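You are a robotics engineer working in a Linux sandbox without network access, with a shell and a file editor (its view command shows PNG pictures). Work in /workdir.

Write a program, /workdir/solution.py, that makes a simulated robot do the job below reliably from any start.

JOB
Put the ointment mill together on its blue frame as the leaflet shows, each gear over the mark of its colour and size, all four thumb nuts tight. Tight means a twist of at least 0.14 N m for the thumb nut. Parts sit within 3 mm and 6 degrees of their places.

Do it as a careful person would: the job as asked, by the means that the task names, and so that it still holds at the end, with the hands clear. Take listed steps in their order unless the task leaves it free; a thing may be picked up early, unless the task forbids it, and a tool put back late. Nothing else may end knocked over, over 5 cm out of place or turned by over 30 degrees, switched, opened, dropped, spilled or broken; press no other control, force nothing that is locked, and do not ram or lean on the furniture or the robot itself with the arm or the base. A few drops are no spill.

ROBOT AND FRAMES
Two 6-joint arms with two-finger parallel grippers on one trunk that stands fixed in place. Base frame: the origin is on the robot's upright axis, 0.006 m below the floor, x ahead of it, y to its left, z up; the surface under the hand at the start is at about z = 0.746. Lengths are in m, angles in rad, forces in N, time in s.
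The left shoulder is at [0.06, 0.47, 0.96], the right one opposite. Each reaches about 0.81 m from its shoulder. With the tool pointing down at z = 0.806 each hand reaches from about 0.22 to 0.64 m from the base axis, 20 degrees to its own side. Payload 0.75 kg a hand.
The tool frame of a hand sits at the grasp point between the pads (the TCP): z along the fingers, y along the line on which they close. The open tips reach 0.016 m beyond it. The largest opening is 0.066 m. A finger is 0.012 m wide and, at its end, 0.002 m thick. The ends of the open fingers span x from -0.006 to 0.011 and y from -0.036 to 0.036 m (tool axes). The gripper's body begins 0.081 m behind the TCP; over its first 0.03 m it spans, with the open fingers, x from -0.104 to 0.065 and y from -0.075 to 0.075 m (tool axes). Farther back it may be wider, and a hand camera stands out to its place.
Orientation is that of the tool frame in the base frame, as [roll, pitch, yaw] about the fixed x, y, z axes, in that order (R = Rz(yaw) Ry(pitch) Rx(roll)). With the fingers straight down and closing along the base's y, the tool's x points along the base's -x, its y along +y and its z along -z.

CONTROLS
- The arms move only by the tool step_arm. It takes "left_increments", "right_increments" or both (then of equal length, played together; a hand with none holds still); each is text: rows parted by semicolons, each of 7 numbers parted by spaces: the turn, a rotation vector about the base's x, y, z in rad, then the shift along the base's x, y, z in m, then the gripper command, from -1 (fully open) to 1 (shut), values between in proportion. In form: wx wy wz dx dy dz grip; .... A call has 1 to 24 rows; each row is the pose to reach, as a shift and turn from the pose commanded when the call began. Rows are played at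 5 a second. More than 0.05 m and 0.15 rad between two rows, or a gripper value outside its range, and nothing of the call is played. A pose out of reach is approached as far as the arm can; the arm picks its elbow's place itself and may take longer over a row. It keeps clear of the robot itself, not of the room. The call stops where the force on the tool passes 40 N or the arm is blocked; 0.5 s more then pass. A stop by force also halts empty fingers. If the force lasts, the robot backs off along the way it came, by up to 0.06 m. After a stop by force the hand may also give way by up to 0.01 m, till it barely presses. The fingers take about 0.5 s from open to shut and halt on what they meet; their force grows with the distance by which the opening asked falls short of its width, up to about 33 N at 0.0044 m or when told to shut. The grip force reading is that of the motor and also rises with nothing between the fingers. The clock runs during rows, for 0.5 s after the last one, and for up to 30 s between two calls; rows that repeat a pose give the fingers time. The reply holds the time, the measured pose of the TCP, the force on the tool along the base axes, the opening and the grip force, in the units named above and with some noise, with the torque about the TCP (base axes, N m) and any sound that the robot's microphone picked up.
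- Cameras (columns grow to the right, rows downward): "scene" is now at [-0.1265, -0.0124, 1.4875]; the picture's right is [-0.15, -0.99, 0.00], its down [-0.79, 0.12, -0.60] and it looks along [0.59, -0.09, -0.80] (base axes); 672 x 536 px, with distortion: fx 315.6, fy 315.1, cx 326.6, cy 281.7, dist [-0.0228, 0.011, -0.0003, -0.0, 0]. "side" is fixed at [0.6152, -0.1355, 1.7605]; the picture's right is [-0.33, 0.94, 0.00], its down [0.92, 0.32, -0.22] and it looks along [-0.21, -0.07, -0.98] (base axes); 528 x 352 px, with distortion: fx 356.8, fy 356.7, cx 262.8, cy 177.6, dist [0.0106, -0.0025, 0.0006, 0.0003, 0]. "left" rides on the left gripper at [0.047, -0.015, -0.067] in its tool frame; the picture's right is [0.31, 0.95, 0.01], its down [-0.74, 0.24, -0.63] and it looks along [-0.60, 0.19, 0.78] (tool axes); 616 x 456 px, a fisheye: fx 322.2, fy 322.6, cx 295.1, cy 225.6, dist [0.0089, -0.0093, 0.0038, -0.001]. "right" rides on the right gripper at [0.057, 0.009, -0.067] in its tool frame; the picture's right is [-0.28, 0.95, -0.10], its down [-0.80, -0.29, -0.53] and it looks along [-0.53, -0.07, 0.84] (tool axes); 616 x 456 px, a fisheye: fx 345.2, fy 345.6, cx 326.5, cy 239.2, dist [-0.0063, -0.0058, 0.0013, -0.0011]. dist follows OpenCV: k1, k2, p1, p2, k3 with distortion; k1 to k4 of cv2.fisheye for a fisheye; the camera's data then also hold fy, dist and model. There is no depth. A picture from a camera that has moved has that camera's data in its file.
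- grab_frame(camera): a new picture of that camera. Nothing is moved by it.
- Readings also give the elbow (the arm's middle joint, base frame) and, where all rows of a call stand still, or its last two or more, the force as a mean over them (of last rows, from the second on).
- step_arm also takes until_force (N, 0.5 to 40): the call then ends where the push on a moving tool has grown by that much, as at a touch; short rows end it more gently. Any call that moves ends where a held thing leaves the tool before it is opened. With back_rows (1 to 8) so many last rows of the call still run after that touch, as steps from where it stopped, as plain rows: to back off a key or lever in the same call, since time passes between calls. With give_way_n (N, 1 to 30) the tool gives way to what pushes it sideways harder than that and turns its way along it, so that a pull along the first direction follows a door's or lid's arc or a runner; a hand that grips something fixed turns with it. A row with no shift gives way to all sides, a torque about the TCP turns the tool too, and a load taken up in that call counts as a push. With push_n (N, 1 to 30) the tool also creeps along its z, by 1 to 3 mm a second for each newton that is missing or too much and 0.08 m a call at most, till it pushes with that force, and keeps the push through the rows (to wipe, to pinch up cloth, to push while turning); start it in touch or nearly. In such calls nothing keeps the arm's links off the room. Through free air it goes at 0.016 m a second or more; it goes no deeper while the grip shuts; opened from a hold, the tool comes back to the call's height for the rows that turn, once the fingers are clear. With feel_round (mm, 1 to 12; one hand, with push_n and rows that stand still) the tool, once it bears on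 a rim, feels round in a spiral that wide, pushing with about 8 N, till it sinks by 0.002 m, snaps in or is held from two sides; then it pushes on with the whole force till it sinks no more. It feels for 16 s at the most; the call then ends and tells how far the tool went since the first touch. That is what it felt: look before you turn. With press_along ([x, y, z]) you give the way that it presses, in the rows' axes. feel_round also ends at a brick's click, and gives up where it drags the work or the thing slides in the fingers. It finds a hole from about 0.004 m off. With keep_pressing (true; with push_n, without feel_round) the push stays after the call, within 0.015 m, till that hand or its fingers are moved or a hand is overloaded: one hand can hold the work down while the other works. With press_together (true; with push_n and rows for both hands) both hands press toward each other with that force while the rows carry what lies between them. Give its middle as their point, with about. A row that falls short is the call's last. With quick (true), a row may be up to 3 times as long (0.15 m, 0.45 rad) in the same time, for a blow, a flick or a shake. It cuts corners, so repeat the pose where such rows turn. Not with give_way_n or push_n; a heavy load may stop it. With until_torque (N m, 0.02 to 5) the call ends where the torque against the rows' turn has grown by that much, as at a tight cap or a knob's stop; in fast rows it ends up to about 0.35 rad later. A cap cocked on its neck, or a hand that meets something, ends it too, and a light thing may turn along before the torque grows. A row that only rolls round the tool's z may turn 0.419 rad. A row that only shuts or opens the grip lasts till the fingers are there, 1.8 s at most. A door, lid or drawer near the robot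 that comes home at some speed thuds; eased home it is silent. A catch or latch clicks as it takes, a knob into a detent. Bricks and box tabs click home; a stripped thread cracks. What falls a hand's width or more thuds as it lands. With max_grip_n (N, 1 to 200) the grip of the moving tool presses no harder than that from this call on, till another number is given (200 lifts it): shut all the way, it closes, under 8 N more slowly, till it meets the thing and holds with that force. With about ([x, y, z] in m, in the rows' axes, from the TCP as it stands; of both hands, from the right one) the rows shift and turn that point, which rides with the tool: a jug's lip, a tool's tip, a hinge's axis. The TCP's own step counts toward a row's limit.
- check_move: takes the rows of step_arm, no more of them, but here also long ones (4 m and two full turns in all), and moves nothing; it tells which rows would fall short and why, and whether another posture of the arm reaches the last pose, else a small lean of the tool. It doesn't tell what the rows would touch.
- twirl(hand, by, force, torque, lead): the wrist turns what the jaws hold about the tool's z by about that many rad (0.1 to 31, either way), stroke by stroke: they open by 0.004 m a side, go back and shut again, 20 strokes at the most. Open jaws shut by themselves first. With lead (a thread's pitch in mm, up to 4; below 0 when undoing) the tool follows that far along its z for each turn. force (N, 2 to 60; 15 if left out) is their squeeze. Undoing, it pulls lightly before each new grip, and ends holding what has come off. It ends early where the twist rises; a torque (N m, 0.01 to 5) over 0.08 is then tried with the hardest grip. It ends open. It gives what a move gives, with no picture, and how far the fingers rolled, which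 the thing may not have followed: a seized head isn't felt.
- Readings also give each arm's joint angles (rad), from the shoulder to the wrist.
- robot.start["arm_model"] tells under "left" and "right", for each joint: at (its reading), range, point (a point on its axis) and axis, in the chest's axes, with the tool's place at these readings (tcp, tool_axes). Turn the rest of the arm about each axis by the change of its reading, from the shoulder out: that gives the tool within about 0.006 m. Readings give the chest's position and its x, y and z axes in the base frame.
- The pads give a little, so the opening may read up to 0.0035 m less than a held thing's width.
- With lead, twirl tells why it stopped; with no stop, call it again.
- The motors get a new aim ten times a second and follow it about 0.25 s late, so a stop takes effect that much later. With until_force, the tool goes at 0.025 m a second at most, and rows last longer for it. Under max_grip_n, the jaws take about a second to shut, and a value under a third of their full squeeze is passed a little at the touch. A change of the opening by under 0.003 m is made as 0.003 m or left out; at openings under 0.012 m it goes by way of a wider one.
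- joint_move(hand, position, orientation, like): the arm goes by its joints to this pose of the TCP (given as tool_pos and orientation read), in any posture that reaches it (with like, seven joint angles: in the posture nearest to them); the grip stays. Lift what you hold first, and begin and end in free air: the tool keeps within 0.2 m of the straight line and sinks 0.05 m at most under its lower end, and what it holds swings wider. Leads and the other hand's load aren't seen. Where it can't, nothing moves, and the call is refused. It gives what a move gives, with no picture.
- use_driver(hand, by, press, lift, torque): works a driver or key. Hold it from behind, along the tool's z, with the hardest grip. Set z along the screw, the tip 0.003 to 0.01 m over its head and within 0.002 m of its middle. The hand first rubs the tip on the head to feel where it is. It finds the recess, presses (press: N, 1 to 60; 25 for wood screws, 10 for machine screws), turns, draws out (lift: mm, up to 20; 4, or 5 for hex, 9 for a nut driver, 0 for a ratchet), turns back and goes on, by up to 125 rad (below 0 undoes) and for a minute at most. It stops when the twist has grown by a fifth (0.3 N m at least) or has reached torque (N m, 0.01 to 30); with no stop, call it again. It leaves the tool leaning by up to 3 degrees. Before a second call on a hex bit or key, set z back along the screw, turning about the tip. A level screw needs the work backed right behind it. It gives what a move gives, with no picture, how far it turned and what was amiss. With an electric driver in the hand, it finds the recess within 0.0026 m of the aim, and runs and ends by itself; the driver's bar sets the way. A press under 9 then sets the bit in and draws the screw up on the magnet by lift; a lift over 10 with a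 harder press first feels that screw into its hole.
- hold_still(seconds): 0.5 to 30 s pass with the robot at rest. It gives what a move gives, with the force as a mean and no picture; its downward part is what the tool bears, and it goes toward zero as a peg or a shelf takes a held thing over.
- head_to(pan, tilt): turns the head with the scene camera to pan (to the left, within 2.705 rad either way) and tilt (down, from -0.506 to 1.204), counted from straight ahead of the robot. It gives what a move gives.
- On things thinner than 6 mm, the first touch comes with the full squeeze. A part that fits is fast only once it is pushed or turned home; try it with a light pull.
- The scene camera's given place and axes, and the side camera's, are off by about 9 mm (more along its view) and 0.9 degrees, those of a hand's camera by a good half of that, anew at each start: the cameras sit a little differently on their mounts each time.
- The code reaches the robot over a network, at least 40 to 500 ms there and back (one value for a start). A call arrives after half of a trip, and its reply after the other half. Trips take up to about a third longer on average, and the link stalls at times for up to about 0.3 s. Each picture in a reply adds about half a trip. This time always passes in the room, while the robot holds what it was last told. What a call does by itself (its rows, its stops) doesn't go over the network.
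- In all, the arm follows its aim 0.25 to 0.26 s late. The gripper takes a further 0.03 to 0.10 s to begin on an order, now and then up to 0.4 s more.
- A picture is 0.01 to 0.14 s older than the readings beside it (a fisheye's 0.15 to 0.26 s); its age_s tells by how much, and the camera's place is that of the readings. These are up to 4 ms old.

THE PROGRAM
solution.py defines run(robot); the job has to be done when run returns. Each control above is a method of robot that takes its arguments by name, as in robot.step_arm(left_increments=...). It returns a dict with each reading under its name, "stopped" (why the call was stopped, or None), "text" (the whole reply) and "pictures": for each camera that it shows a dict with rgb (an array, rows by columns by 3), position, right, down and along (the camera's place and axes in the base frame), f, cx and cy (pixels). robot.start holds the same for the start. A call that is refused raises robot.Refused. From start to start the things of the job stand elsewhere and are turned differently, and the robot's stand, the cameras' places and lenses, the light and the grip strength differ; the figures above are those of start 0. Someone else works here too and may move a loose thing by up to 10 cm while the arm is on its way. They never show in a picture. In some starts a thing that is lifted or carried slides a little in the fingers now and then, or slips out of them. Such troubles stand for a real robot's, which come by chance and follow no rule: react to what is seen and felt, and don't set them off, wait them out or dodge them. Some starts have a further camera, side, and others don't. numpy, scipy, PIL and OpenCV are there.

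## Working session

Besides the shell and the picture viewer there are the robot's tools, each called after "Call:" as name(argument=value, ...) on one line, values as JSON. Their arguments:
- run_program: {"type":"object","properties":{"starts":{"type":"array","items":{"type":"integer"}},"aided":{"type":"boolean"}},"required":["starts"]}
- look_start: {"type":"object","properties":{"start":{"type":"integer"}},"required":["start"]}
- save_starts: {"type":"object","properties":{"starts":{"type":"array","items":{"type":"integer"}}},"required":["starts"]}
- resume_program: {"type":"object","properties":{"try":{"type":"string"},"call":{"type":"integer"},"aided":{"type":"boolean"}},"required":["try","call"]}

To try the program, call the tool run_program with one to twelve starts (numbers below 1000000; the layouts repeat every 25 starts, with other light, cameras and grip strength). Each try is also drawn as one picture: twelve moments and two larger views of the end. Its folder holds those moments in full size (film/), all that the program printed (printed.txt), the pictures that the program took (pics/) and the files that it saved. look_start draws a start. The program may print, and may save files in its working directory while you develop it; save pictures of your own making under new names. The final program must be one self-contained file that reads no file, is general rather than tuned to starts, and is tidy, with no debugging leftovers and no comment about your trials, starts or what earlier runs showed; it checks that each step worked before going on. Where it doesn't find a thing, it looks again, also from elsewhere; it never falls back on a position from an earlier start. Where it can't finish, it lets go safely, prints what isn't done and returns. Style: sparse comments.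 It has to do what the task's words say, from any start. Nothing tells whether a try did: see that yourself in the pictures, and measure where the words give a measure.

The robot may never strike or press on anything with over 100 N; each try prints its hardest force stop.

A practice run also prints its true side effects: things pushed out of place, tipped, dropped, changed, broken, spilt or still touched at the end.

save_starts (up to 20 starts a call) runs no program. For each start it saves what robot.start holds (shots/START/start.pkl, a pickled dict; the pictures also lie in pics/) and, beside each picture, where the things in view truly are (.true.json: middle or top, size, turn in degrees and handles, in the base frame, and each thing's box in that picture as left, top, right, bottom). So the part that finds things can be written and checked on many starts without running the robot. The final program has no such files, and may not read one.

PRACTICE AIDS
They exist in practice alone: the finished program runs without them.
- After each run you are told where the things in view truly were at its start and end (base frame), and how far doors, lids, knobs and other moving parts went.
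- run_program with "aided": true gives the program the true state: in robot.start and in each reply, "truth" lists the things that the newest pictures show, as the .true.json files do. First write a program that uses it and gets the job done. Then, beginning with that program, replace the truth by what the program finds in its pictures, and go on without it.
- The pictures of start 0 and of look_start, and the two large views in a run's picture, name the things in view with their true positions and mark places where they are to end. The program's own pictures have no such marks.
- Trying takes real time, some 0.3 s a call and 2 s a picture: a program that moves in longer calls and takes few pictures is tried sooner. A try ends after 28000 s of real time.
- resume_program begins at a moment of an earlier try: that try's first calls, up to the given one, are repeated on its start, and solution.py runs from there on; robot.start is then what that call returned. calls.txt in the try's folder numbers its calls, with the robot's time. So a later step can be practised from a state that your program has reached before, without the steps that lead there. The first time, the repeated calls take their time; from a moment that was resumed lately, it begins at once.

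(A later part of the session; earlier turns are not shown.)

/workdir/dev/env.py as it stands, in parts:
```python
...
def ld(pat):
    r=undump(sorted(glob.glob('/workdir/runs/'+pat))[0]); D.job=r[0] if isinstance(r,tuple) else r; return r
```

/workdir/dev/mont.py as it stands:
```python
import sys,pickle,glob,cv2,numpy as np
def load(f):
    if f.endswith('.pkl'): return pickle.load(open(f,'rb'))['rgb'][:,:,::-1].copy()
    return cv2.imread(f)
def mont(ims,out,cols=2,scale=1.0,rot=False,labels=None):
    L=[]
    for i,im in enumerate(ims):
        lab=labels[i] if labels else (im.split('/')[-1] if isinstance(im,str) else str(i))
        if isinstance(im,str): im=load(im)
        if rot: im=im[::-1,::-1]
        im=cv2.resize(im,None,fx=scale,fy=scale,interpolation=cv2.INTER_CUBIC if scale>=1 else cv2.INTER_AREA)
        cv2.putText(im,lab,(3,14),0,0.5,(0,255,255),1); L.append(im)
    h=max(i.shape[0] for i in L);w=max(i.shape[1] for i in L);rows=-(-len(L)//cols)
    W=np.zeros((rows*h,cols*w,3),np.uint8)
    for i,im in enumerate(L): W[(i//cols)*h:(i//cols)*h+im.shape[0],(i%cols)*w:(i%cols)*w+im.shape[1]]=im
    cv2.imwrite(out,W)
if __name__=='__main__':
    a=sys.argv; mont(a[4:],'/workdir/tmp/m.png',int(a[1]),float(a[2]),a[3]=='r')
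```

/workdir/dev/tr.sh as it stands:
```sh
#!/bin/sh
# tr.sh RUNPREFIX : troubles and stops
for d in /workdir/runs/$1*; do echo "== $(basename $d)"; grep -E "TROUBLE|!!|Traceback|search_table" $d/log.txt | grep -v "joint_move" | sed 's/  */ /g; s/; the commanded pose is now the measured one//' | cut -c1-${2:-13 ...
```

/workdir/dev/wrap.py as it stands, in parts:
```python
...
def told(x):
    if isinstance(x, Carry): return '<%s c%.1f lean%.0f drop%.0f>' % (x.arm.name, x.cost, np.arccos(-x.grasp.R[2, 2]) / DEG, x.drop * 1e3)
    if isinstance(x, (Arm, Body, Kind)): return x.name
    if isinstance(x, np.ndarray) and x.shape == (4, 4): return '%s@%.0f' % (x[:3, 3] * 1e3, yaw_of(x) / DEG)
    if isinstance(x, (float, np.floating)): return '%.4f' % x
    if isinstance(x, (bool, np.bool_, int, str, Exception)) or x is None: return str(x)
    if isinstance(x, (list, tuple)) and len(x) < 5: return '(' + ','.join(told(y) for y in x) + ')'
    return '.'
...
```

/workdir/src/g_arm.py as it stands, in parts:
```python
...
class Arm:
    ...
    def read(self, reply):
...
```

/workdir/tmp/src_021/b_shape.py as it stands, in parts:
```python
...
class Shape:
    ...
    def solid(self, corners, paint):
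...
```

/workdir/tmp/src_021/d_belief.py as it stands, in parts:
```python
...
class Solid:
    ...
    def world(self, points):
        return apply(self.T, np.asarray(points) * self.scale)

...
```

Call:
run_program(starts=[0,1,2,3,4,5,6,7,9,10,11,12], aided=true)

```text
start 0: the simulator could not run this start; take another

start 1: the simulator could not run this start; take another

start 2: the simulator could not run this start; take another

start 3: the program ran to its end; ended at 1723 s after 878 calls; force stops 2, the hardest at 40 N; side effects: none; picture: runs/022_start3/film.png
truly, at the start (base frame, m): mill frame middle [0.58, -0.146, 0.799], turned -97.0 degrees; drive roller middle [0.693, 0.117, 0.773], turned -80.0 degrees; feed roller middle [0.575, 0.104, 0.773], turned -80.0 degrees; outlet roller middle [0.636, 0.1, 0.775], turned -80.0 degrees; clamp bar middle [0.491, -0.27, 0.745], turned -105.0 degrees; gear guard middle [0.597, -0.386, 0.792], turned -86.0 degrees; clamp bar middle [0.596, -0.325, 0.745], turned -80.0 degrees; gear guard middle [0.611, -0.467, 0.792], turned 93.0 degrees; hopper middle [0.402, -0.365, 0.755], turned -103.0 degrees; outlet chute middle [0.321, -0.236, 0.77], turned -37.0 degrees; catch pot middle [0.392, 0.035, 0.75], turned -85.0 degrees; thumb nut middle [0.377, 0.149, 0.743], turned 155.0 degrees; thumb nut middle [0.422, 0.219, 0.743], turned 155.0 degrees; thumb nut middle [0.468, 0.177, 0.743], turned 151.0 degrees; thumb nut middle [0.439, 0.103, 0.743], turned 144.0 degrees
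truly, at the end (base frame, m): mill frame middle [0.315, -0.058, 0.799], turned -94.0 degrees; drive roller middle [0.344, -0.061, 0.817], turned -94.0 degrees; feed roller middle [0.38, -0.054, 0.816], turned -94.0 degrees; outlet roller middle [0.309, -0.064, 0.819], turned -93.0 degrees; clamp bar middle [0.341, -0.118, 0.851], turned -94.0 degrees; gear guard middle [0.34, -0.142, 0.804], turned -94.0 degrees; clamp bar middle [0.349, -0.001, 0.851], turned -94.0 degrees; gear guard middle [0.35, 0.023, 0.804], turned 86.0 degrees; hopper middle [0.402, -0.365, 0.755], turned -103.0 degrees; outlet chute middle [0.269, -0.055, 0.781], turned -95.0 degrees; catch pot middle [0.233, -0.053, 0.762], turned 142.0 degrees; thumb nut middle [0.414, -0.006, 0.866], turned 164.0 degrees; thumb nut middle [0.4, 0.254, 0.743], turned 151.0 degrees; thumb nut middle [0.406, -0.123, 0.861], turned 118.0 degrees; thumb nut middle [0.439, 0.103, 0.743], turned 144.0 degrees; epidermis block middle [0.384, -0.495, 0.744], turned -90.0 degrees
Giving up: a thumb nut is out of reach.
Not done: tighten the thumb nut, fit the thumb nut, fit the thumb nut, fit the hopper.
calls 878 wall 3314 cpu 170

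start 4: the program ran to its end; ended at 1952 s after 1198 calls; force stops 4, the hardest at 40 N; side effects: none; picture: runs/022_start4/film.png
truly, at the start (base frame, m): mill frame middle [0.524, -0.017, 0.803], turned -93.0 degrees; drive roller middle [0.667, 0.185, 0.776], turned -100.0 degrees; feed roller middle [0.547, 0.214, 0.776], turned -100.0 degrees; outlet roller middle [0.605, 0.188, 0.778], turned -100.0 degrees; clamp bar middle [0.564, -0.158, 0.747], turned -87.0 degrees; gear guard middle [0.585, -0.298, 0.797], turned -75.0 degrees; clamp bar middle [0.547, -0.219, 0.747], turned -79.0 degrees; gear guard middle [0.633, -0.343, 0.797], turned 95.0 degrees; hopper middle [0.351, -0.234, 0.757], turned -120.0 degrees; outlet chute middle [0.331, -0.08, 0.773], turned 16.0 degrees; catch pot middle [0.354, 0.101, 0.752], turned -124.0 degrees; thumb nut middle [0.293, 0.192, 0.744], turned 177.0 degrees; thumb nut middle [0.388, 0.286, 0.744], turned -133.0 degrees; thumb nut middle [0.329, 0.216, 0.744], turned -148.0 degrees; thumb nut middle [0.45, 0.173, 0.744], turned 153.0 degrees; roller cradle middle [0.607, 0.196, 0.751], turned -100.0 degrees
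truly, at the end (base frame, m): mill frame middle [0.311, -0.012, 0.803], turned -89.0 degrees; drive roller middle [0.341, -0.011, 0.822], turned -89.0 degrees; feed roller middle [0.379, -0.003, 0.822], turned -89.0 degrees; outlet roller middle [0.305, -0.019, 0.824], turned -89.0 degrees; clamp bar middle [0.343, -0.073, 0.859], turned -89.0 degrees; gear guard middle [0.343, -0.098, 0.809], turned -89.0 degrees; clamp bar middle [0.342, 0.051, 0.859], turned -89.0 degrees; gear guard middle [0.341, 0.075, 0.809], turned 91.0 degrees; hopper middle [0.361, -0.01, 0.863], turned -89.0 degrees; outlet chute middle [0.262, -0.013, 0.785], turned -90.0 degrees; catch pot middle [0.224, -0.013, 0.764], turned 106.0 degrees; thumb nut middle [0.272, 0.049, 0.869], turned 131.0 degrees; thumb nut middle [0.411, -0.073, 0.869], turned -23.0 degrees; thumb nut middle [0.274, -0.074, 0.869], turned 127.0 degrees; thumb nut middle [0.41, 0.051, 0.869], turned 128.0 degrees; fat block middle [0.423, -0.49, 0.753], turned -132.0 degrees
The mill is together and its four thumb nuts are tight.
calls 1198 wall 4000 cpu 190

start 5: the program ran to its end; ended at 117 s after 57 calls; force stops 0; side effects: none; picture: runs/022_start5/film.png
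truly, at the start (base frame, m): mill frame middle [0.517, -0.033, 0.812], turned -86.0 degrees; drive roller middle [0.626, 0.208, 0.787], turned -93.0 degrees; feed roller middle [0.511, 0.22, 0.786], turned -93.0 degrees; outlet roller middle [0.568, 0.204, 0.789], turned -93.0 degrees; clamp bar middle [0.578, -0.191, 0.759], turned -94.0 degrees; gear guard middle [0.6, -0.292, 0.806], turned -85.0 degrees; clamp bar middle [0.609, -0.247, 0.759], turned -91.0 degrees; gear guard middle [0.653, -0.345, 0.806], turned 89.0 degrees; hopper middle [0.391, -0.27, 0.769], turned -70.0 degrees; outlet chute middle [0.447, -0.195, 0.783], turned 16.0 degrees; catch pot middle [0.347, 0.069, 0.764], turned -73.0 degrees; thumb nut middle [0.363, 0.315, 0.757], turned 168.0 degrees; thumb nut middle [0.416, 0.285, 0.757], turned 156.0 degrees; thumb nut middle [0.323, 0.153, 0.757], turned -137.0 degrees; thumb nut middle [0.394, 0.125, 0.757], turned -160.0 degrees; epidermis block middle [0.432, -0.429, 0.759], turned -95.0 degrees
truly, at the end (base frame, m): mill frame middle [0.517, -0.033, 0.812], turned -86.0 degrees; drive roller middle [0.626, 0.208, 0.787], turned -93.0 degrees; feed roller middle [0.511, 0.22, 0.786], turned -93.0 degrees; outlet roller middle [0.568, 0.204, 0.789], turned -93.0 degrees; clamp bar middle [0.578, -0.191, 0.759], turned -94.0 degrees; gear guard middle [0.6, -0.292, 0.806], turned -85.0 degrees; clamp bar middle [0.609, -0.247, 0.759], turned -91.0 degrees; gear guard middle [0.653, -0.345, 0.806], turned 89.0 degrees; hopper middle [0.391, -0.27, 0.769], turned -70.0 degrees; outlet chute middle [0.447, -0.195, 0.783], turned 16.0 degrees; catch pot middle [0.347, 0.069, 0.764], turned -73.0 degrees; thumb nut middle [0.363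, 0.315, 0.757], turned 168.0 degrees; thumb nut middle [0.416, 0.285, 0.757], turned 156.0 degrees; thumb nut middle [0.323, 0.153, 0.757], turned -137.0 degrees; thumb nut middle [0.394, 0.125, 0.757], turned -160.0 degrees; epidermis block middle [0.432, -0.429, 0.759], turned -95.0 degrees
Giving up: the hands' cameras don't show the frame clearly.
Not done: fit the drive roller, fit the feed roller, fit the outlet roller, fit the pot, fit the chute, fit the guard, fit the guard, fit the clamp bar, fit the clamp bar, fit the thumb nut, fit the thumb nut, fit the thumb nut, fit the thumb nut, fit the hopper.
calls 57 wall 937 cpu 72

start 6: the program ran to its end; ended at 1967 s after 1299 calls; force stops 2, the hardest at 41 N; side effects: none; picture: runs/022_start6/film.png
truly, at the start (base frame, m): mill frame middle [0.56, -0.125, 0.802], turned -90.0 degrees; drive roller middle [0.662, 0.08, 0.777], turned -91.0 degrees; feed roller middle [0.547, 0.09, 0.777], turned -91.0 degrees; outlet roller middle [0.604, 0.075, 0.779], turned -91.0 degrees; clamp bar middle [0.612, -0.276, 0.75], turned -76.0 degrees; gear guard middle [0.577, -0.392, 0.796], turned -72.0 degrees; clamp bar middle [0.598, -0.326, 0.75], turned -80.0 degrees; gear guard middle [0.595, -0.449, 0.796], turned 101.0 degrees; hopper middle [0.405, -0.365, 0.759], turned -123.0 degrees; outlet chute middle [0.375, -0.233, 0.774], turned 2.0 degrees; catch pot middle [0.388, -0.031, 0.755], turned -93.0 degrees; thumb nut middle [0.521, 0.202, 0.747], turned 152.0 degrees; thumb nut middle [0.35, 0.125, 0.747], turned 175.0 degrees; thumb nut middle [0.405, 0.064, 0.747], turned 171.0 degrees; thumb nut middle [0.468, 0.12, 0.747], turned 174.0 degrees; roller cradle middle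 [0.604, 0.082, 0.753], turned -91.0 degrees
truly, at the end (base frame, m): mill frame middle [0.318, -0.097, 0.802], turned -93.0 degrees; drive roller middle [0.346, -0.099, 0.82], turned -93.0 degrees; feed roller middle [0.381, -0.092, 0.819], turned -93.0 degrees; outlet roller middle [0.312, -0.104, 0.822], turned -93.0 degrees; clamp bar middle [0.343, -0.156, 0.854], turned -94.0 degrees; gear guard middle [0.342, -0.179, 0.807], turned -93.0 degrees; clamp bar middle [0.35, -0.041, 0.854], turned -94.0 degrees; gear guard middle [0.352, -0.018, 0.807], turned 87.0 degrees; hopper middle [0.364, -0.099, 0.858], turned -93.0 degrees; outlet chute middle [0.273, -0.094, 0.785], turned -94.0 degrees; catch pot middle [0.238, -0.091, 0.766], turned 67.0 degrees; thumb nut middle [0.414, -0.045, 0.863], turned -139.0 degrees; thumb nut middle [0.407, -0.16, 0.863], turned -123.0 degrees; thumb nut middle [0.286, -0.037, 0.863], turned -37.0 degrees; thumb nut middle [0.279, -0.152, 0.863], turned 77.0 degrees; epidermis block middle [0.498, -0.522, 0.749], turned -121.0 degrees
The mill is together and its four thumb nuts are tight.
calls 1299 wall 4028 cpu 210

start 7: the program ran to its end; ended at 2127 s after 1221 calls; force stops 1, the hardest at 40 N; side effects: none; picture: runs/022_start7/film.png
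truly, at the start (base frame, m): mill frame middle [0.518, -0.072, 0.813], turned -94.0 degrees; drive roller middle [0.652, 0.138, 0.787], turned -81.0 degrees; feed roller middle [0.533, 0.125, 0.786], turned -81.0 degrees; outlet roller middle [0.594, 0.121, 0.789], turned -81.0 degrees; clamp bar middle [0.587, -0.205, 0.759], turned -87.0 degrees; gear guard middle [0.555, -0.356, 0.807], turned -96.0 degrees; clamp bar middle [0.589, -0.313, 0.759], turned -94.0 degrees; gear guard middle [0.602, -0.405, 0.807], turned 97.0 degrees; hopper middle [0.331, -0.366, 0.769], turned -92.0 degrees; outlet chute middle [0.386, -0.229, 0.784], turned 4.0 degrees; catch pot middle [0.362, -0.027, 0.764], turned -141.0 degrees; thumb nut middle [0.363, 0.179, 0.756], turned -154.0 degrees; thumb nut middle [0.388, 0.265, 0.756], turned 154.0 degrees; thumb nut middle [0.404, 0.169, 0.756], turned -171.0 degrees; thumb nut middle [0.473, 0.086, 0.756], turned 172.0 degrees; roller cradle middle [0.593, 0.128, 0.762], turned -81.0 degrees
truly, at the end (base frame, m): mill frame middle [0.314, -0.015, 0.813], turned -91.0 degrees; drive roller middle [0.344, -0.017, 0.831], turned -91.0 degrees; feed roller middle [0.379, -0.008, 0.831], turned -91.0 degrees; outlet roller middle [0.308, -0.023, 0.833], turned -91.0 degrees; clamp bar middle [0.345, 0.045, 0.866], turned -91.0 degrees; gear guard middle [0.342, -0.099, 0.818], turned -91.0 degrees; clamp bar middle [0.343, -0.075, 0.866], turned -91.0 degrees; gear guard middle [0.344, 0.068, 0.818], turned 89.0 degrees; hopper middle [0.363, -0.015, 0.871], turned -91.0 degrees; outlet chute middle [0.267, -0.014, 0.795], turned -91.0 degrees; catch pot middle [0.23, -0.014, 0.775], turned 174.0 degrees; thumb nut middle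 [0.411, 0.043, 0.876], turned 44.0 degrees; thumb nut middle [0.409, -0.076, 0.876], turned 130.0 degrees; thumb nut middle [0.276, -0.075, 0.876], turned 30.0 degrees; thumb nut middle [0.278, 0.045, 0.876], turned -6.0 degrees; epidermis block middle [0.414, -0.435, 0.757], turned -49.0 degrees
The mill is together and its four thumb nuts are tight.
calls 1221 wall 4170 cpu 221

start 9: the program ran to its end; ended at 629 s after 314 calls; force stops 1, the hardest at 40 N; side effects: none; picture: runs/022_start9/film.png
truly, at the start (base frame, m): mill frame middle [0.51, -0.201, 0.802], turned -103.0 degrees; drive roller middle [0.595, 0.073, 0.777], turned -99.0 degrees; feed roller middle [0.481, 0.098, 0.777], turned -99.0 degrees; outlet roller middle [0.536, 0.075, 0.779], turned -99.0 degrees; clamp bar middle [0.561, -0.341, 0.75], turned -106.0 degrees; gear guard middle [0.534, -0.451, 0.796], turned -78.0 degrees; clamp bar middle [0.569, -0.395, 0.75], turned -99.0 degrees; gear guard middle [0.559, -0.507, 0.796], turned 85.0 degrees; hopper middle [0.359, -0.446, 0.76], turned -109.0 degrees; outlet chute middle [0.342, -0.323, 0.774], turned -15.0 degrees; catch pot middle [0.391, -0.028, 0.755], turned -61.0 degrees; thumb nut middle [0.278, 0.027, 0.747], turned 180.0 degrees; thumb nut middle [0.311, 0.063, 0.747], turned -177.0 degrees; thumb nut middle [0.316, -0.017, 0.747], turned 177.0 degrees; thumb nut middle [0.459, -0.015, 0.747], turned -173.0 degrees; roller cradle middle [0.537, 0.082, 0.753], turned -99.0 degrees
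truly, at the end (base frame, m): mill frame middle [0.509, -0.2, 0.802], turned -103.0 degrees; drive roller middle [0.573, 0.095, 0.777], turned -105.0 degrees; feed roller middle [0.463, 0.135, 0.777], turned -104.0 degrees; outlet roller middle [0.516, 0.104, 0.779], turned -105.0 degrees; clamp bar middle [0.561, -0.341, 0.75], turned -106.0 degrees; gear guard middle [0.534, -0.451, 0.796], turned -78.0 degrees; clamp bar middle [0.569, -0.395, 0.75], turned -99.0 degrees; gear guard middle [0.559, -0.507, 0.796], turned 85.0 degrees; hopper middle [0.359, -0.446, 0.76], turned -109.0 degrees; outlet chute middle [0.342, -0.323, 0.774], turned -15.0 degrees; catch pot middle [0.36, 0.126, 0.755], turned -61.0 degrees; thumb nut middle [0.278, 0.027, 0.747], turned 180.0 degrees; thumb nut middle [0.311, 0.063, 0.747], turned -177.0 degrees; thumb nut middle [0.24, 0.069, 0.747], turned -102.0 degrees; thumb nut middle [0.382, 0.069, 0.747], turned -172.0 degrees; epidermis block middle [0.413, -0.579, 0.749], turned -64.0 degrees
Giving up: the frame is not where it was.
Not done: fit the drive roller, fit the feed roller, fit the outlet roller, fit the pot, fit the chute, fit the guard, fit the guard, fit the clamp bar, fit the clamp bar, fit the thumb nut, fit the thumb nut, fit the thumb nut, fit the thumb nut, fit the hopper.
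calls 314 wall 1645 cpu 133

start 10: the program ran to its end; ended at 1879 s after 1191 calls; force stops 0; side effects: none; picture: runs/022_start10/film.png
truly, at the start (base frame, m): mill frame middle [0.494, -0.155, 0.811], turned -102.0 degrees; drive roller middle [0.578, 0.07, 0.786], turned -106.0 degrees; feed roller middle [0.468, 0.11, 0.785], turned -106.0 degrees; outlet roller middle [0.52, 0.08, 0.787], turned -106.0 degrees; clamp bar middle [0.539, -0.313, 0.758], turned -84.0 degrees; gear guard middle [0.575, -0.435, 0.805], turned -100.0 degrees; clamp bar middle [0.533, -0.358, 0.758], turned -91.0 degrees; gear guard middle [0.544, -0.495, 0.805], turned 102.0 degrees; hopper middle [0.311, -0.458, 0.768], turned -71.0 degrees; outlet chute middle [0.334, -0.311, 0.782], turned 8.0 degrees; catch pot middle [0.356, 0.015, 0.763], turned -90.0 degrees; thumb nut middle [0.262, 0.077, 0.755], turned -166.0 degrees; thumb nut middle [0.395, 0.139, 0.755], turned -173.0 degrees; thumb nut middle [0.267, -0.058, 0.755], turned -164.0 degrees; thumb nut middle [0.36, -0.066, 0.755], turned 140.0 degrees; roller cradle middle [0.522, 0.087, 0.762], turned -106.0 degrees
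truly, at the end (base frame, m): mill frame middle [0.316, -0.099, 0.811], turned -93.0 degrees; drive roller middle [0.345, -0.101, 0.829], turned -93.0 degrees; feed roller middle [0.381, -0.095, 0.828], turned -93.0 degrees; outlet roller middle [0.311, -0.106, 0.831], turned -93.0 degrees; clamp bar middle [0.349, -0.042, 0.863], turned -93.0 degrees; gear guard middle [0.342, -0.182, 0.816], turned -93.0 degrees; clamp bar middle [0.343, -0.158, 0.863], turned -93.0 degrees; gear guard middle [0.349, -0.019, 0.816], turned 87.0 degrees; hopper middle [0.363, -0.1, 0.868], turned 87.0 degrees; outlet chute middle [0.27, -0.097, 0.794], turned -93.0 degrees; catch pot middle [0.234, -0.096, 0.774], turned 116.0 degrees; thumb nut middle [0.283, -0.039, 0.873], turned -71.0 degrees; thumb nut middle [0.278, -0.156, 0.873], turned -2.0 degrees; thumb nut middle [0.407, -0.162, 0.873], turned -117.0 degrees; thumb nut middle [0.413, -0.045, 0.873], turned -140.0 degrees; epidermis block middle [0.37, -0.602, 0.757], turned -124.0 degrees
The mill is together and its four thumb nuts are tight.
calls 1191 wall 4020 cpu 189

start 11: the simulator could not run this start; take another

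start 12: the program ran to its end; ended at 2101 s after 1166 calls; force stops 1, the hardest at 40 N; side effects: none; picture: runs/022_start12/film.png
truly, at the start (base frame, m): mill frame middle [0.469, -0.146, 0.813], turned -100.0 degrees; drive roller middle [0.628, 0.102, 0.787], turned -81.0 degrees; feed roller middle [0.51, 0.091, 0.786], turned -81.0 degrees; outlet roller middle [0.571, 0.086, 0.789], turned -81.0 degrees; clamp bar middle [0.545, -0.298, 0.759], turned -91.0 degrees; gear guard middle [0.493, -0.4, 0.807], turned -82.0 degrees; clamp bar middle [0.537, -0.338, 0.759], turned -88.0 degrees; gear guard middle [0.546, -0.458, 0.807], turned 87.0 degrees; hopper middle [0.321, -0.421, 0.769], turned -87.0 degrees; outlet chute middle [0.361, -0.31, 0.784], turned -18.0 degrees; catch pot middle [0.344, 0.006, 0.764], turned -87.0 degrees; thumb nut middle [0.291, 0.121, 0.756], turned -140.0 degrees; thumb nut middle [0.392, 0.166, 0.756], turned -168.0 degrees; thumb nut middle [0.362, 0.098, 0.756], turned -175.0 degrees; thumb nut middle [0.422, 0.045, 0.756], turned 157.0 degrees; roller cradle middle [0.57, 0.093, 0.762], turned -81.0 degrees
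truly, at the end (base frame, m): mill frame middle [0.301, -0.034, 0.813], turned -99.0 degrees; drive roller middle [0.331, -0.04, 0.831], turned -99.0 degrees; feed roller middle [0.366, -0.038, 0.831], turned -99.0 degrees; outlet roller middle [0.295, -0.041, 0.833], turned -99.0 degrees; clamp bar middle [0.322, -0.097, 0.866], turned -99.0 degrees; gear guard middle [0.343, 0.044, 0.818], turned 81.0 degrees; clamp bar middle [0.34, 0.021, 0.866], turned -99.0 degrees; gear guard middle [0.318, -0.121, 0.818], turned -99.0 degrees; hopper middle [0.349, -0.041, 0.871], turned -99.0 degrees; outlet chute middle [0.255, -0.027, 0.795], turned -100.0 degrees; catch pot middle [0.219, -0.022, 0.775], turned -45.0 degrees; thumb nut middle [0.274, 0.03, 0.876], turned -71.0 degrees; thumb nut middle [0.387, -0.108, 0.876], turned -143.0 degrees; thumb nut middle [0.256, -0.088, 0.876], turned 93.0 degrees; thumb nut middle [0.405, 0.01, 0.876], turned 30.0 degrees; epidermis block middle [0.38, -0.535, 0.757], turned -113.0 degrees
The mill is together and its four thumb nuts are tight.
calls 1166 wall 4068 cpu 189
```

```bash
cd /workdir; dmesg 2>/dev/null | grep -i -E "killed|oom" | tail -4 | cut -c1-200; for s in 0 1 2 11; do tail -1 runs/022_start$s/log.txt | cut -c1-100; done; dev/tr.sh 022 110
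```

```text
  14    28  =travel left [ 303.9 -117.1  958.1]@-15 [-3.5  6.   4.8  1.1  0.6 -0.3]
  59    91  =find thumb nut vs truth [-4.4 -1.8  1.2] yaw -0/140 tilt 0/0 vs truth [-3.1 -2.8  1.2] 
  57    96   =track outlet roller 0.00 ['0.36/394', 'p0.38'] moved [ 0. -0. -0. -0.  0.  0.] vs trut
  45    82  =travel right [286.5 -20.6 962.4]@-30 [-3.  -5.   4.4 -0.7  1.   0.3]
== 022_start0
== 022_start1
== 022_start10
 58 95 search_table
== 022_start11
== 022_start12
 57 124 search_table
 168 339 TROUBLE slide the frame is not where it was
 219 440 !! step_arm stopped in row 5 (left hand): the force on the tool passed its limit at 40 N (the reading
== 022_start2
== 022_start3
 58 123 search_table
 185 362 TROUBLE slide the frame is not where it was
 210 417 TROUBLE slide the frame is not where it was
 246 493 !! step_arm stopped in row 5 (left hand): the force on the tool passed its limit at 40 N (the reading
 407 804 !! step_arm stopped in row 4 (left hand): the force on the tool passed its limit at 40 N (the reading
 876 1712 TROUBLE tighten a thumb nut is out of reach
 876 1712 TROUBLE tighten a thumb nut is out of reach
 876 1712 TROUBLE tighten a thumb nut is out of reach
 876 1712 TROUBLE tighten a thumb nut is out of reach
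 876 1712 TROUBLE tighten a thumb nut is out of reach
 876 1712 TROUBLE tighten a thumb nut is out of reach
 876 1712 TROUBLE tighten a thumb nut is out of reach
 876 1712 TROUBLE tighten a thumb nut is out of reach
 876 1712 TROUBLE tighten a thumb nut is out of reach
== 022_start4
 57 112 search_table
 213 382 !! step_arm stopped in row 3 (left hand): the force on the tool passed its limit at 40 N (the reading
 214 384 !! step_arm stopped in row 4 (left hand): the force on the tool passed its limit at 40 N (the reading
 215 386 !! step_arm stopped in row 5 (left hand): the force on the tool passed its limit at 40 N (the reading
 747 1166 !! step_arm stopped in row 8 (right hand): the force on the tool passed its limit at 40 N (the readi
 747 1166 TROUBLE screw_down the right hand was stopped while it turned
== 022_start5
 57 117 TROUBLE calibrate the hands' cameras don't show the frame clearly
== 022_start6
 58 92 search_table
 240 356 !! step_arm stopped in row 3 (left hand): the force on the tool passed its limit at 40 N (the reading
 411 592 TROUBLE insert the frame is not where it was
 439 645 search_table .
 470 703 TROUBLE fit_in the frame is not where it was
 498 753 search_table .
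 960 1407 !! step_arm stopped in row 15 (right hand): the force on the tool passed its limit at 41 N (the read
 960 1407 TROUBLE screw_down the right hand was stopped while it turned
1125 1676 TROUBLE sight the thumb nut is not where it was
1125 1676 search_table .
== 022_start7
 59 106 search_table
 285 571 !! step_arm stopped in row 3 (left hand): the arm was blocked
 317 621 !! step_arm stopped in row 3 (left hand): the force on the tool passed its limit at 40 N (the reading
== 022_start9
 60 118 search_table
 196 383 TROUBLE slide the frame is not where it was
 235 458 !! step_arm stopped in row 5 (left hand): the force on the tool passed its limit at 40 N (the reading
 235 458 TROUBLE slide the frame is not where it was
 264 519 TROUBLE slide the frame is not where it was
 287 567 TROUBLE slide the frame is not where it was
 311 618 TROUBLE slide the frame is not where it was
```

```bash
cd /workdir && cat src/e_view.py src/f_fit.py
```

```text
# ---------------------------------------------------------------- pictures

BINS = 8
# For each paint, the range of hue, saturation and brightness against the room's white.
COLOURS = (((185, 0.2, 0), (228, 1, 9)), ((36, 0.38, 0.3), (62, 1, 9)), ((-20, 0.35, 0), (20, 1, 9)),
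           ((95, 0.25, 0), (160, 1, 9)), ((20, 0.33, 0), (52, 1, 9)), ((-60, 0, 0), (300, 0.22, 0.6)),
           ((-60, 0, 0.6), (300, 0.2, 9)), ((-60, 0, 0), (300, 0.22, 9)))


def camera_pose(picture):
    u, _, vt = np.linalg.svd(np.array([picture["right"], picture["down"], picture["along"]]).T)
    return pose(picture["position"], u @ vt)


def bin_of(normals):
    return np.rint(np.arctan2(normals[..., 1], normals[..., 0]) * BINS / np.pi).astype(int) % BINS


class View:
    """A picture with its lens, its camera and the parts of the robot that block it."""

    def __init__(self, picture, camera, blockers=()):
        self.camera, self.blockers, self.T = camera, list(blockers), camera.T
        self.rgb = np.ascontiguousarray(picture["rgb"], dtype=np.uint8)
        self.size = np.array(self.rgb.shape[1::-1])
        self.focal = np.array([picture["f"], picture.get("fy", picture["f"])])
        self.centre = np.array([picture["cx"], picture["cy"]])
        self.fisheye = picture.get("model") == "fisheye"
        self.dist = np.r_[picture.get("dist", ()), np.zeros(5)]
        self.image = cv2.GaussianBlur(np.sqrt(self.rgb.astype(np.float32) + 12) * 20, (0, 0), 0.6)
        self.free = np.zeros(self.rgb.shape[:2], np.uint8)
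        self.free[3:-3, 3:-3] = 1
        if self.fisheye:
            rows, columns = np.indices(self.free.shape)
            self.free[np.hypot(columns - self.size[0] / 2, rows - self.size[1] / 2) > 0.44 * norm(self.size)] = 0
        self.distances, self.paints = self._edge_distances(), self._paints()

    def _paints(self):
        smooth = cv2.GaussianBlur(self.rgb.astype(np.float32), (0, 0), 1) + 1
        pixels = smooth[::4, ::4].reshape(-1, 3)
        pixels = pixels[pixels.max(1) >= 0.7 * np.percentile(pixels.max(1), 90)]
        paleness = pixels.min(1) / pixels.max(1)
        hsv = cv2.cvtColor(smooth / np.median(pixels[paleness >= min(0.75, np.median(paleness))], 0), cv2.COLOR_RGB2HSV)
        hsv[..., 0] = (hsv[..., 0] + 60) % 360 - 60
        return np.array([cv2.inRange(hsv, np.array(low, float), np.array(high, float)) > 0 for low, high in COLOURS])

    def _edge_distances(self):
        """For each direction, how many pixels it is to the nearest edge that runs that way."""
        smooth = cv2.GaussianBlur(self.image, (0, 0), 0.6)
        dx, dy = cv2.Sobel(smooth, cv2.CV_32F, 1, 0), cv2.Sobel(smooth, cv2.CV_32F, 0, 1)
        channel = np.hypot(dx, dy).argmax(2)[..., None]
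        dx, dy = (np.take_along_axis(d, channel, 2)[..., 0] for d in (dx, dy))
        low = max(14.0, 2.5 * np.percentile(np.hypot(dx, dy), 30))
        edges = cv2.Canny((4 * dx).astype(np.int16), (4 * dy).astype(np.int16), 4 * low, 8 * low, L2gradient=True) > 0
        angle = np.arctan2(dy, dx)
        return np.array([cv2.distanceTransform(np.uint8(~edges | (abs(np.sin(angle - k * np.pi / BINS)) > 0.34)),
                                               cv2.DIST_L2, 3) for k in range(BINS)])

    def uncovered(self, solids):
        mask = self.free.copy()
        for solid in solids:
            for piece in solid.shape.pieces:
                corners = solid.world((piece[:, None] + piece[::2]).reshape(-1, 3) / 2)
                corners = corners[(corners - self.eye) @ self.T[:3, 2] > 0.01]
                if len(corners):
                    cv2.fillConvexPoly(mask, cv2.convexHull(np.rint(self.project(corners)).astype(np.int32)), 0)
        return cv2.erode(mask, np.ones((3, 3), np.uint8))

    def evidence(self, solids, width):
        """For each edge direction and each paint, what a pixel says for it where the solids don't explain it."""
        near = 1 / (1 + (self.distances / np.float32(width)) ** 2)
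        edges = [layer - cv2.blur(layer, (int(10 * width) | 1,) * 2) for layer in near]
        return np.concatenate([edges, self.paints - np.float32(0.6)]) * self.uncovered(solids)

    def refresh(self):
        self.T = self.camera.T
        return self

    def moved(self, T):
        """The same lens at another pose."""
        view = copy.copy(self)
        view.T = T
        return view

    @property
    def eye(self):
        return self.T[:3, 3]

    def _lens(self, points):
        x, y, z = np.moveaxis(points, -1, 0)
        k = self.dist
        if self.fisheye:
            r = np.maximum(np.hypot(x, y), 1e-9)
            angle = np.arctan2(r, z)
            a2 = np.minimum(angle * angle, 2)
            gain = angle * (1 + a2 * (k[0] + a2 * (k[1] + a2 * (k[2] + a2 * k[3])))) / r
            return np.stack([x * gain, y * gain], -1)
        x, y = x / np.maximum(z, 1e-3), y / np.maximum(z, 1e-3)
        r2 = np.minimum(x * x + y * y, 3)
        gain = 1 + r2 * (k[0] + r2 * (k[1] + r2 * k[4])) + 2 * k[2] * y + 2 * k[3] * x
        return np.stack([x * gain + k[3] * r2, y * gain + k[2] * r2], -1)

    def project(self, points):
        return self._lens((points - self.eye) @ self.T[:3, :3]) * self.focal + self.centre

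    def rays(self, pixels):
        wanted = (np.asarray(pixels, float) - self.centre) / self.focal
        guess = wanted.copy()
        for _ in range(5):
            r = np.maximum(norm(guess), 1e-9)[..., None]
            ray = np.concatenate([guess, r / np.tan(r) if self.fisheye else np.ones_like(r)], -1)
            guess = guess + wanted - self._lens(ray)
        return unit(ray) @ self.T[:3, :3].T

    def cell(self, pixels):
        index = np.clip(np.rint(pixels), 0, self.size - 1).astype(np.intp)
        return index[..., 1], index[..., 0]

    def shows(self, pixels):
        return self.free[self.cell(pixels)] > 0

    def sees(self, points, solids):
        keep = self.shows(self.project(points))
        for solid in solids:
            if keep.any():
                keep[keep] = ~solid.hides(self.eye, points[keep] + 2 * MM * unit(self.eye - points[keep]), 0.3 * MM)
        return keep

    def edges(self, solid, others=(), framed=True):
        """The visible edge points of a solid: places, normals in the picture and weights."""
        points, tangents, weights = solid.shape.outline(solid.local(self.eye))
        points, tangents = solid.world(points), tangents @ solid.T[:3, :3].T
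        spread = norm(np.cross(unit(points - self.eye), tangents))
        keep = (spread > 0.2) & (self.sees(points, others) if framed else True)
        points, tangents = points[keep], tangents[keep]
        along = unit(self.project(points + 1e-4 * tangents) - self.project(points))
        return points, along[:, ::-1] * [-1, 1], (weights * np.minimum(1, 1.5 * spread))[keep]

    def slopes(self, points, origin):
        """Pixels that each point moves for a shift, a turn about the base's origin and a growth from `origin`."""
        pixels = self.project(points)
        g = np.stack([self.project(points + 1e-5 * e) - pixels for e in np.eye(3)], 2) / 1e-5
        return np.concatenate([g, np.cross(points[:, None], g), g @ (points - origin)[..., None]], 2)

    def steps(self, pixels, normals, span, count=4):
        """Offsets and strengths (0 to 1) of the clearest changes of colour along each normal."""
        offsets = np.arange(-span - 1.5, span + 1.6, 0.5)
        line = pixels[:, None] + offsets[:, None] * normals[:, None]
        along = (normals[:, ::-1] * [1, -1])[:, None]
        profile = sum(cv2.remap(self.image, (line + d * along).astype(np.float32), None, cv2.INTER_CUBIC,
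                                borderMode=cv2.BORDER_REPLICATE) for d in (-1.5, -0.5, 0.5, 1.5)) / 4
        change = norm(profile[:, 2:] - profile[:, :-2]) / np.sqrt(3)
        before, here, after = change[:, :-2], change[:, 1:-1], change[:, 2:]
        nearby = cv2.dilate(change, np.ones((1, 11), np.uint8))[:, 1:-1]
        peak = (here > before) & (here >= after) & (here > 0.35 * nearby) & self.shows(line[:, 2:-2])
        place = offsets[2:-2] + 0.25 * (after - before) / np.maximum(2 * here - before - after, 1e-6)
        strength = np.where(peak, here, 0)
        best = np.argsort(-strength, 1)[:, :count]
        strength = np.take_along_axis(strength, best, 1)
        return np.where(strength > 0, np.take_along_axis(place, best, 1), 99), strength ** 2 / (strength ** 2 + 12)


# ---------------------------------------------------------------- fitting bodies to pictures

class Sighting:
    """The edges of one body in one view, and how they move with the unknowns."""

    def __init__(self, belief, root, view, body, others):
        solid = body.solid()
        hiding = [other.solid() for other in others + view.blockers if other is not body]
        points, self.normals, self.weights = view.refresh().edges(solid, hiding)
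        self.view, self.pixels = view, view.project(points)
        self.slopes = view.slopes(points, solid.T[:3, 3])
        self.across = (self.slopes * self.normals[..., None]).sum(1)
        motion = belief.matrix(body.twists()) - belief.matrix(view.camera.twists())
        self.motion = np.vstack([motion, belief.matrix([(body.scale, np.eye(1) / solid.scale)])]) @ root
        middle = points.mean(0) if len(points) else solid.middle
        blur = 0.1 * MM + 0.0005 * norm(middle - view.eye)
        floor = np.zeros((7, 7))
        floor[:6, :6] = twist_matrix(pose(middle)) * np.repeat([blur, blur / body.shape.reach], 3)
        floor[:, 6] = np.r_[solid.T[:3, 3] - middle, 0, 0, 0, 1] * blur / body.shape.reach
        self.floor = floor @ floor.T


def align(sightings, rng):
    """Searches the range that the belief allows for the step that lays the edges on those of the pictures."""
    picks = [rng.permutation(len(s.pixels))[:220] for s in sightings]
    moves = [(s.slopes[p] @ s.motion) for s, p in zip(sightings, picks)]
    stacked = np.concatenate(moves)
    _, sizes, axes = np.linalg.svd(stacked.reshape(-1, stacked.shape[2]), full_matrices=False)
    sizes = sizes / np.sqrt(len(stacked))
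    axes, sizes = axes[sizes > 0.7], sizes[sizes > 0.7]
    if not len(sizes) or sizes[0] < 1.5:
        return np.zeros(stacked.shape[2])
    moves = [m @ axes.T for m in moves]

    def merit(steps, width):
        total = 0
        for s, p, m in zip(sightings, picks, moves):
            cells = s.view.cell(s.pixels[p] + np.einsum("pak,nk->npa", m, steps, optimize=True))
            total = total + 1 / (1 + (s.view.distances[(bin_of(s.normals[p]), *cells)] / width) ** 2) @ s.weights[p]
        return total / len(stacked) - 0.004 * (steps ** 2).sum(1)

    steps = np.vstack([np.zeros(len(sizes)), 1.3 * rng.normal(size=(2500, len(sizes)))])
    for width in np.geomspace(max(2.0, sizes[0] / 4), 1.2, 7):
        best = steps[np.argsort(-merit(steps, width))[:40]]
        scatter = rng.normal(size=(800, len(sizes))) * np.minimum(0.6 * width / sizes, 0.6)
        steps = np.vstack([best, np.tile(best, (20, 1)) + scatter])
    return best[0] @ axes


def match(sightings, moved, span, widths):
    """Least squares on the nearest edges; gives the step, its information and the share of edges that agree."""
    found = [s.view.steps(s.pixels, s.normals, span) for s in sightings]
    own = [np.zeros(7) for _ in sightings]
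    for width in np.repeat(widths, 2):
        information, pull, terms, shares = np.eye(len(moved)), -moved, [], []
        for s, (offsets, strengths), twist in zip(sightings, found, own):
            fits = strengths * np.exp(-0.5 * ((offsets - (s.across @ twist)[:, None]) / width) ** 2)
            weights = s.weights * fits.max(1)
            weighted = s.across.T * weights * 0.3 / width ** 2
            h, c = weighted @ s.across, weighted @ offsets[np.arange(len(fits)), fits.argmax(1)]
            soften = np.linalg.inv(np.eye(7) + h @ s.floor)
            terms.append((soften @ h, soften @ c))
            information = information + s.motion.T @ terms[-1][0] @ s.motion
            pull = pull + s.motion.T @ terms[-1][1]
            shares.append(weights.sum())
        step = np.linalg.solve(information, pull)
        own = [s.motion @ step + s.floor @ (c - h @ s.motion @ step) for s, (h, c) in zip(sightings, terms)]
    return step, information, sum(shares) / sum(s.weights.sum() for s in sightings)


def fit(belief, pairs, others=(), search=True):
    """Updates the belief from (view, body) pairs; gives the share of edges that agree and how many there are."""
    root, moved = belief.root(), np.zeros(len(belief.owners))
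    for span, widths in [(0, None)] * search + [(7, (3, 2, 1.4)), (4, (1.4, 1.0))]:
        sightings = [Sighting(belief, root, view, body, list(others)) for view, body in pairs]
        sightings = [s for s in sightings if s.weights.sum() > 8]
        if not sightings:
            return 0.0, 0.0
        if widths is None:
            step = align(sightings, np.random.default_rng(0))
        else:
            step, information, share = match(sightings, moved, span, widths)
        belief.nudge(root @ step)
        moved = moved + step
    cov = root @ np.linalg.solve(information, root.T)
    belief.cov = (cov + cov.T) / 2
    return share, sum(s.weights.sum() for s in sightings)


def paint_share(views, body, others):
    """How well the colours agree, for the paint that agrees least."""
    solid, hits, counts = body.solid(), np.zeros(len(PAINTS)), np.zeros(len(PAINTS))
    for view in views:
        points, paints = body.shape.surface(solid.local(view.refresh().eye))
        points = solid.world(points)
        seen = view.sees(points, [other.solid() for other in others + view.blockers if other is not body])
        np.add.at(hits, paints, seen * view.paints[(paints, *view.cell(view.project(points)))])
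        np.add.at(counts, paints, seen)
    return min(((hits + 2) / (counts + 2))[PAINTS.index(paint)] for paint in body.shape.paints
               if paint != "steel" or set(body.shape.paints) == {"steel"})


TILE, CELLS = 0.14, 29
OFFSETS = np.array(list(itertools.product(np.linspace(-1, 1, CELLS), repeat=2)))
KNOTS = np.array(list(itertools.product((-1, 0, 1), (-1, 0, 1), (0,))))
BLEND = np.prod([np.where(k == 0, 1 - u * u, u * (u + k) / 2)
                 for u, k in zip(OFFSETS.T[..., None], KNOTS.T)], 0).astype(np.float32)


def tile_merit(view, evidence, solid):
    """How well the picture bears out the solid at each cell of the tile around it."""
    points, normals, weights = view.edges(solid, framed=False)
    every = slice(None, None, len(points) // 70 + 1)
    spots, paints = solid.shape.surface(solid.local(view.eye))
    points = np.vstack([points[every], solid.world(spots[::2])])
    layers = np.r_[bin_of(normals[every]), BINS + paints[::2]]
    weights = np.r_[weights[every] / weights[every].sum(), np.full(len(spots[::2]), 0.35 / len(spots[::2]))]
    knots = view.project(points + KNOTS[:, None] * TILE / 2).astype(np.float32) + np.float32(0.5)
    columns, rows = (np.clip(BLEND @ knots[..., i], 0, int(view.size[i]) - 1).astype(np.int32) for i in (0, 1))
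    return evidence.take((layers * view.size[1] + rows) * view.size[0] + columns) @ weights.astype(np.float32)


def scan(views, body, rest, region, others):
    """The poses on the table, turned from `rest` about the upright, at which the body shows best."""
    others = [other.solid() for other in others if other is not body]
    hiding = [others + [b.solid() for b in view.refresh().blockers] for view in views]
    arc = 2 * np.pi / body.shape.folds
    count = int(arc * norm(apply(rest, body.shape.corners)[:, :2]).max() / (7 * MM)) + 1
    wanted = [PAINTS.index(paint) for paint in set(body.shape.paints)]
    evidence, peaks = {}, []
    for x, y in itertools.product(*(np.arange(low + TILE / 2, high + TILE / 2 - MM, TILE) for low, high in region)):
        height = apply(rest, body.shape.middle)[2]
        probes = np.c_[OFFSETS[::4] * (TILE / 2 + 0.7 * body.shape.reach) + (x, y), np.full(len(OFFSETS[::4]), height)]
        seen = [view.sees(probes, solids) for view, solids in zip(views, hiding)]
        worth = [s.mean() ** 2 / max(0.3, norm(view.eye - (x, y, height))) for view, s in zip(views, seen)]
        chosen = [i for i in np.argsort(worth)[::-1][:3] if seen[i].mean() > 0.15]
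        shown = [views[i].paints[(slice(None), *views[i].cell(views[i].project(probes[seen[i]])))] for i in chosen]
        if not chosen or not np.hstack(shown)[wanted].any(1).all():
            continue
        for i in chosen:
            if i not in evidence:
                evidence[i] = views[i].evidence(hiding[i], np.clip(0.7 / (views[i].eye[2] - height), 1.2, 4))
        yaws = np.arange(count) * arc / count
        merits = np.array([np.mean([tile_merit(views[i], evidence[i], body.solid(flat_pose(x, y, 0, yaw) @ rest))
                                    for i in chosen], 0) for yaw in yaws])
        best = merits.max(0).reshape(CELLS, CELLS)
        for cell in np.flatnonzero(best == cv2.dilate(best, np.ones((5, 5), np.uint8))):
            T = flat_pose(*(OFFSETS[cell] * TILE / 2 + (x, y)), 0, yaws[merits[:, cell].argmax()]) @ rest
            peaks.append((best.flat[cell], T))
    poses = []
    for _, T in sorted(peaks, key=lambda peak: -peak[0])[:80]:
        if all(norm(T[:2, 3] - known[:2, 3]) > 0.018 for known in poses):
            poses.append(T)
    return poses
```

```bash
cd /workdir && grep "=track frame" runs/022_start5/log.txt | sed 's/  */ /g' | cut -d' ' -f6,7 | tr '\n' ' '; cat dev/env.py; ls runs/022_start5/raw | grep png | tr '\n' ' '; python3 dev/mont.py 3 0.45 n runs/022_start5/ov/00{07,10,13,34,37,40}*.jpg
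```

```text
0.00 ['0.30/963', 0.00 ['0.30/1034', 0.00 ['0.23/734', 0.00 ['0.33/819', 0.00 ['0.33/947', 0.00 ['0.32/990', 0.00 ['0.18/963', 0.00 ['0.28/1002', 0.00 ['0.24/840', 0.00 ['0.22/857', 0.00 ['0.28/804', 0.00 ['0.30/971', 0.00 ['0.34/778', 0.00 ['0.45/634', 0.00 ['0.34/628', 0.00 ['0.51/153', 0.00 ['0.30/963', 0.00 ['0.30/1034', 0.00 ['0.23/734', 0.00 ['0.33/819', 0.00 ['0.33/947', 0.00 ['0.32/990', 0.00 ['0.18/963', 0.00 ['0.28/1002', 0.00 ['0.24/840', 0.00 ['0.22/857', 0.00 ['0.28/804', 0.00 ['0.30/971', 0.00 ['0.34/778', 0.00 ['0.45/634', 0.00 ['0.34/628', 0.00 ['0.51/153', import os; os.environ['OMP_NUM_THREADS']=os.environ['OPENBLAS_NUM_THREADS']='1'
exec(open('/workdir/dev/off.py').read()); exec(compile(open('/workdir/dev/wrap.py').read(),'/workdir/dev/wrap.py','exec'))
def ld(pat):
    r=undump(sorted(glob.glob('/workdir/runs/'+pat))[0]); D.job=r[0] if isinstance(r,tuple) else r; return r
0007_scene.png 0010_left.png 0013_left.png 0016_left.png 0019_left.png 0022_left.png 0025_left.png 0028_left.png 0031_left.png 0035_right.png 0038_right.png 0041_right.png 0044_right.png 0047_right.png 0050_right.png 0053_right.png 0056_right.png [ WARN:0@0.045] global loadsave.cpp:275 findDecoder imread_('runs/022_start5/ov/0034*.jpg'): can't open/read file: check file path/integrity
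Traceback (most recent call last):
  File "/workdir/dev/mont.py", line 18, in <module>
    a=sys.argv; mont(a[4:],'/workdir/tmp/m.png',int(a[1]),float(a[2]),a[3]=='r')
                ~~~~^^^^^^^^^^^^^^^^^^^^^^^^^^^^^^^^^^^^^^^^^^^^^^^^^^^^^^^^^^^^
  File "/workdir/dev/mont.py", line 11, in mont
    im=cv2.resize(im,None,fx=scale,fy=scale,interpolation=cv2.INTER_CUBIC if scale>=1 else cv2.INTER_AREA)
cv2.error: OpenCV(4.12.0) /io/opencv/modules/imgproc/src/resize.cpp:4208: error: (-215:Assertion failed) !ssize.empty() in function 'resize'
```

```bash
cd /workdir && cat dev/off.py | head -40; python3 dev/mont.py 3 0.5 n runs/022_start5/ov/00{07,10,38}*.jpg; python3 - <<'EOF'
exec(open('dev/env.py').read())
job,a,k=ld('022_start5/st/*calibrate*'); print(told(job.world.frame.T), job.world.frame.solid().middle*1e3)
EOF
```

```text
import sys,pickle,glob,time,os
for f in sorted(glob.glob('/workdir/src/*.py')): exec(compile(open(f).read(),f,'exec'))
sys.path.insert(0,'/workdir/dev'); from mont import mont; from lay import things
np.set_printoptions(precision=2,suppress=True,linewidth=200)
def overlay(v,bodies,sc=1,focus=None,pad=15,size=None,others=(),flip=True):
    v.refresh(); al=list(dict.fromkeys(list(bodies)+list(others)+v.blockers))
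    P=[v.project(v.edges(b.solid(),[o.solid() for o in al if o is not b])[0]) for b in bodies]+[np.zeros((0,2))]
    x0,y0,x1,y1=0,0,*v.size
    if focus is not None:
        q=v.project(focus.solid().world(focus.shape.corners)); x0,y0=np.clip(q.min(0)-pad,0,v.size-20).astype(int); x1,y1=np.clip(q.max(0)+pad,20,v.size).astype(int)
    if size: sc=min(size[0]/(x1-x0),size[1]/(y1-y0))
    im=cv2.resize(v.rgb[y0:y1,x0:x1,::-1],None,fx=sc,fy=sc,interpolation=cv2.INTER_CUBIC)
    im=(255*(im/255.)**0.8).astype(np.uint8)
    for p in np.vstack(P): cv2.circle(im,tuple(np.rint(((p-[x0,y0]+.5)*sc-.5)*8).astype(int).tolist()),9 if sc>1.3 else 4,(255,0,255),-1,cv2.LINE_AA,3)
    return im[::-1,::-1].copy() if flip and v.fisheye else im
def unpack(p):
    p=dict(p); p['rgb']=cv2.imdecode(p['rgb'],1); return p
SH={'mill frame':frame_shape(),'drive roller':roller_shape(12.9,22.7),'feed roller':roller_shape(24.2,0),'outlet roller':roller_shape(0,14.2),'clamp bar':bar_shape(),'gear guard':guard_shape(),'hopper':hopper_shape(),'outlet chute':chute_shape(),'catch pot':pot_shape(),'thumb nut':nut_shape()}
def truthT(o,S):
    sh=SH[o['name']]; m=sh.middle.copy()
    if 'roller' in o['name']: m=np.array({'d':(0,0,4),'f':(-7.5,0,3.5),'o':(7.5,0,6)}[o['name'][0]])*MM
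    return flat_pose(*o['centre'],o['yaw']*DEG)@pose(-m*S)
[450. -55. 740.]@-5 [450.  -55.  804.3]
```

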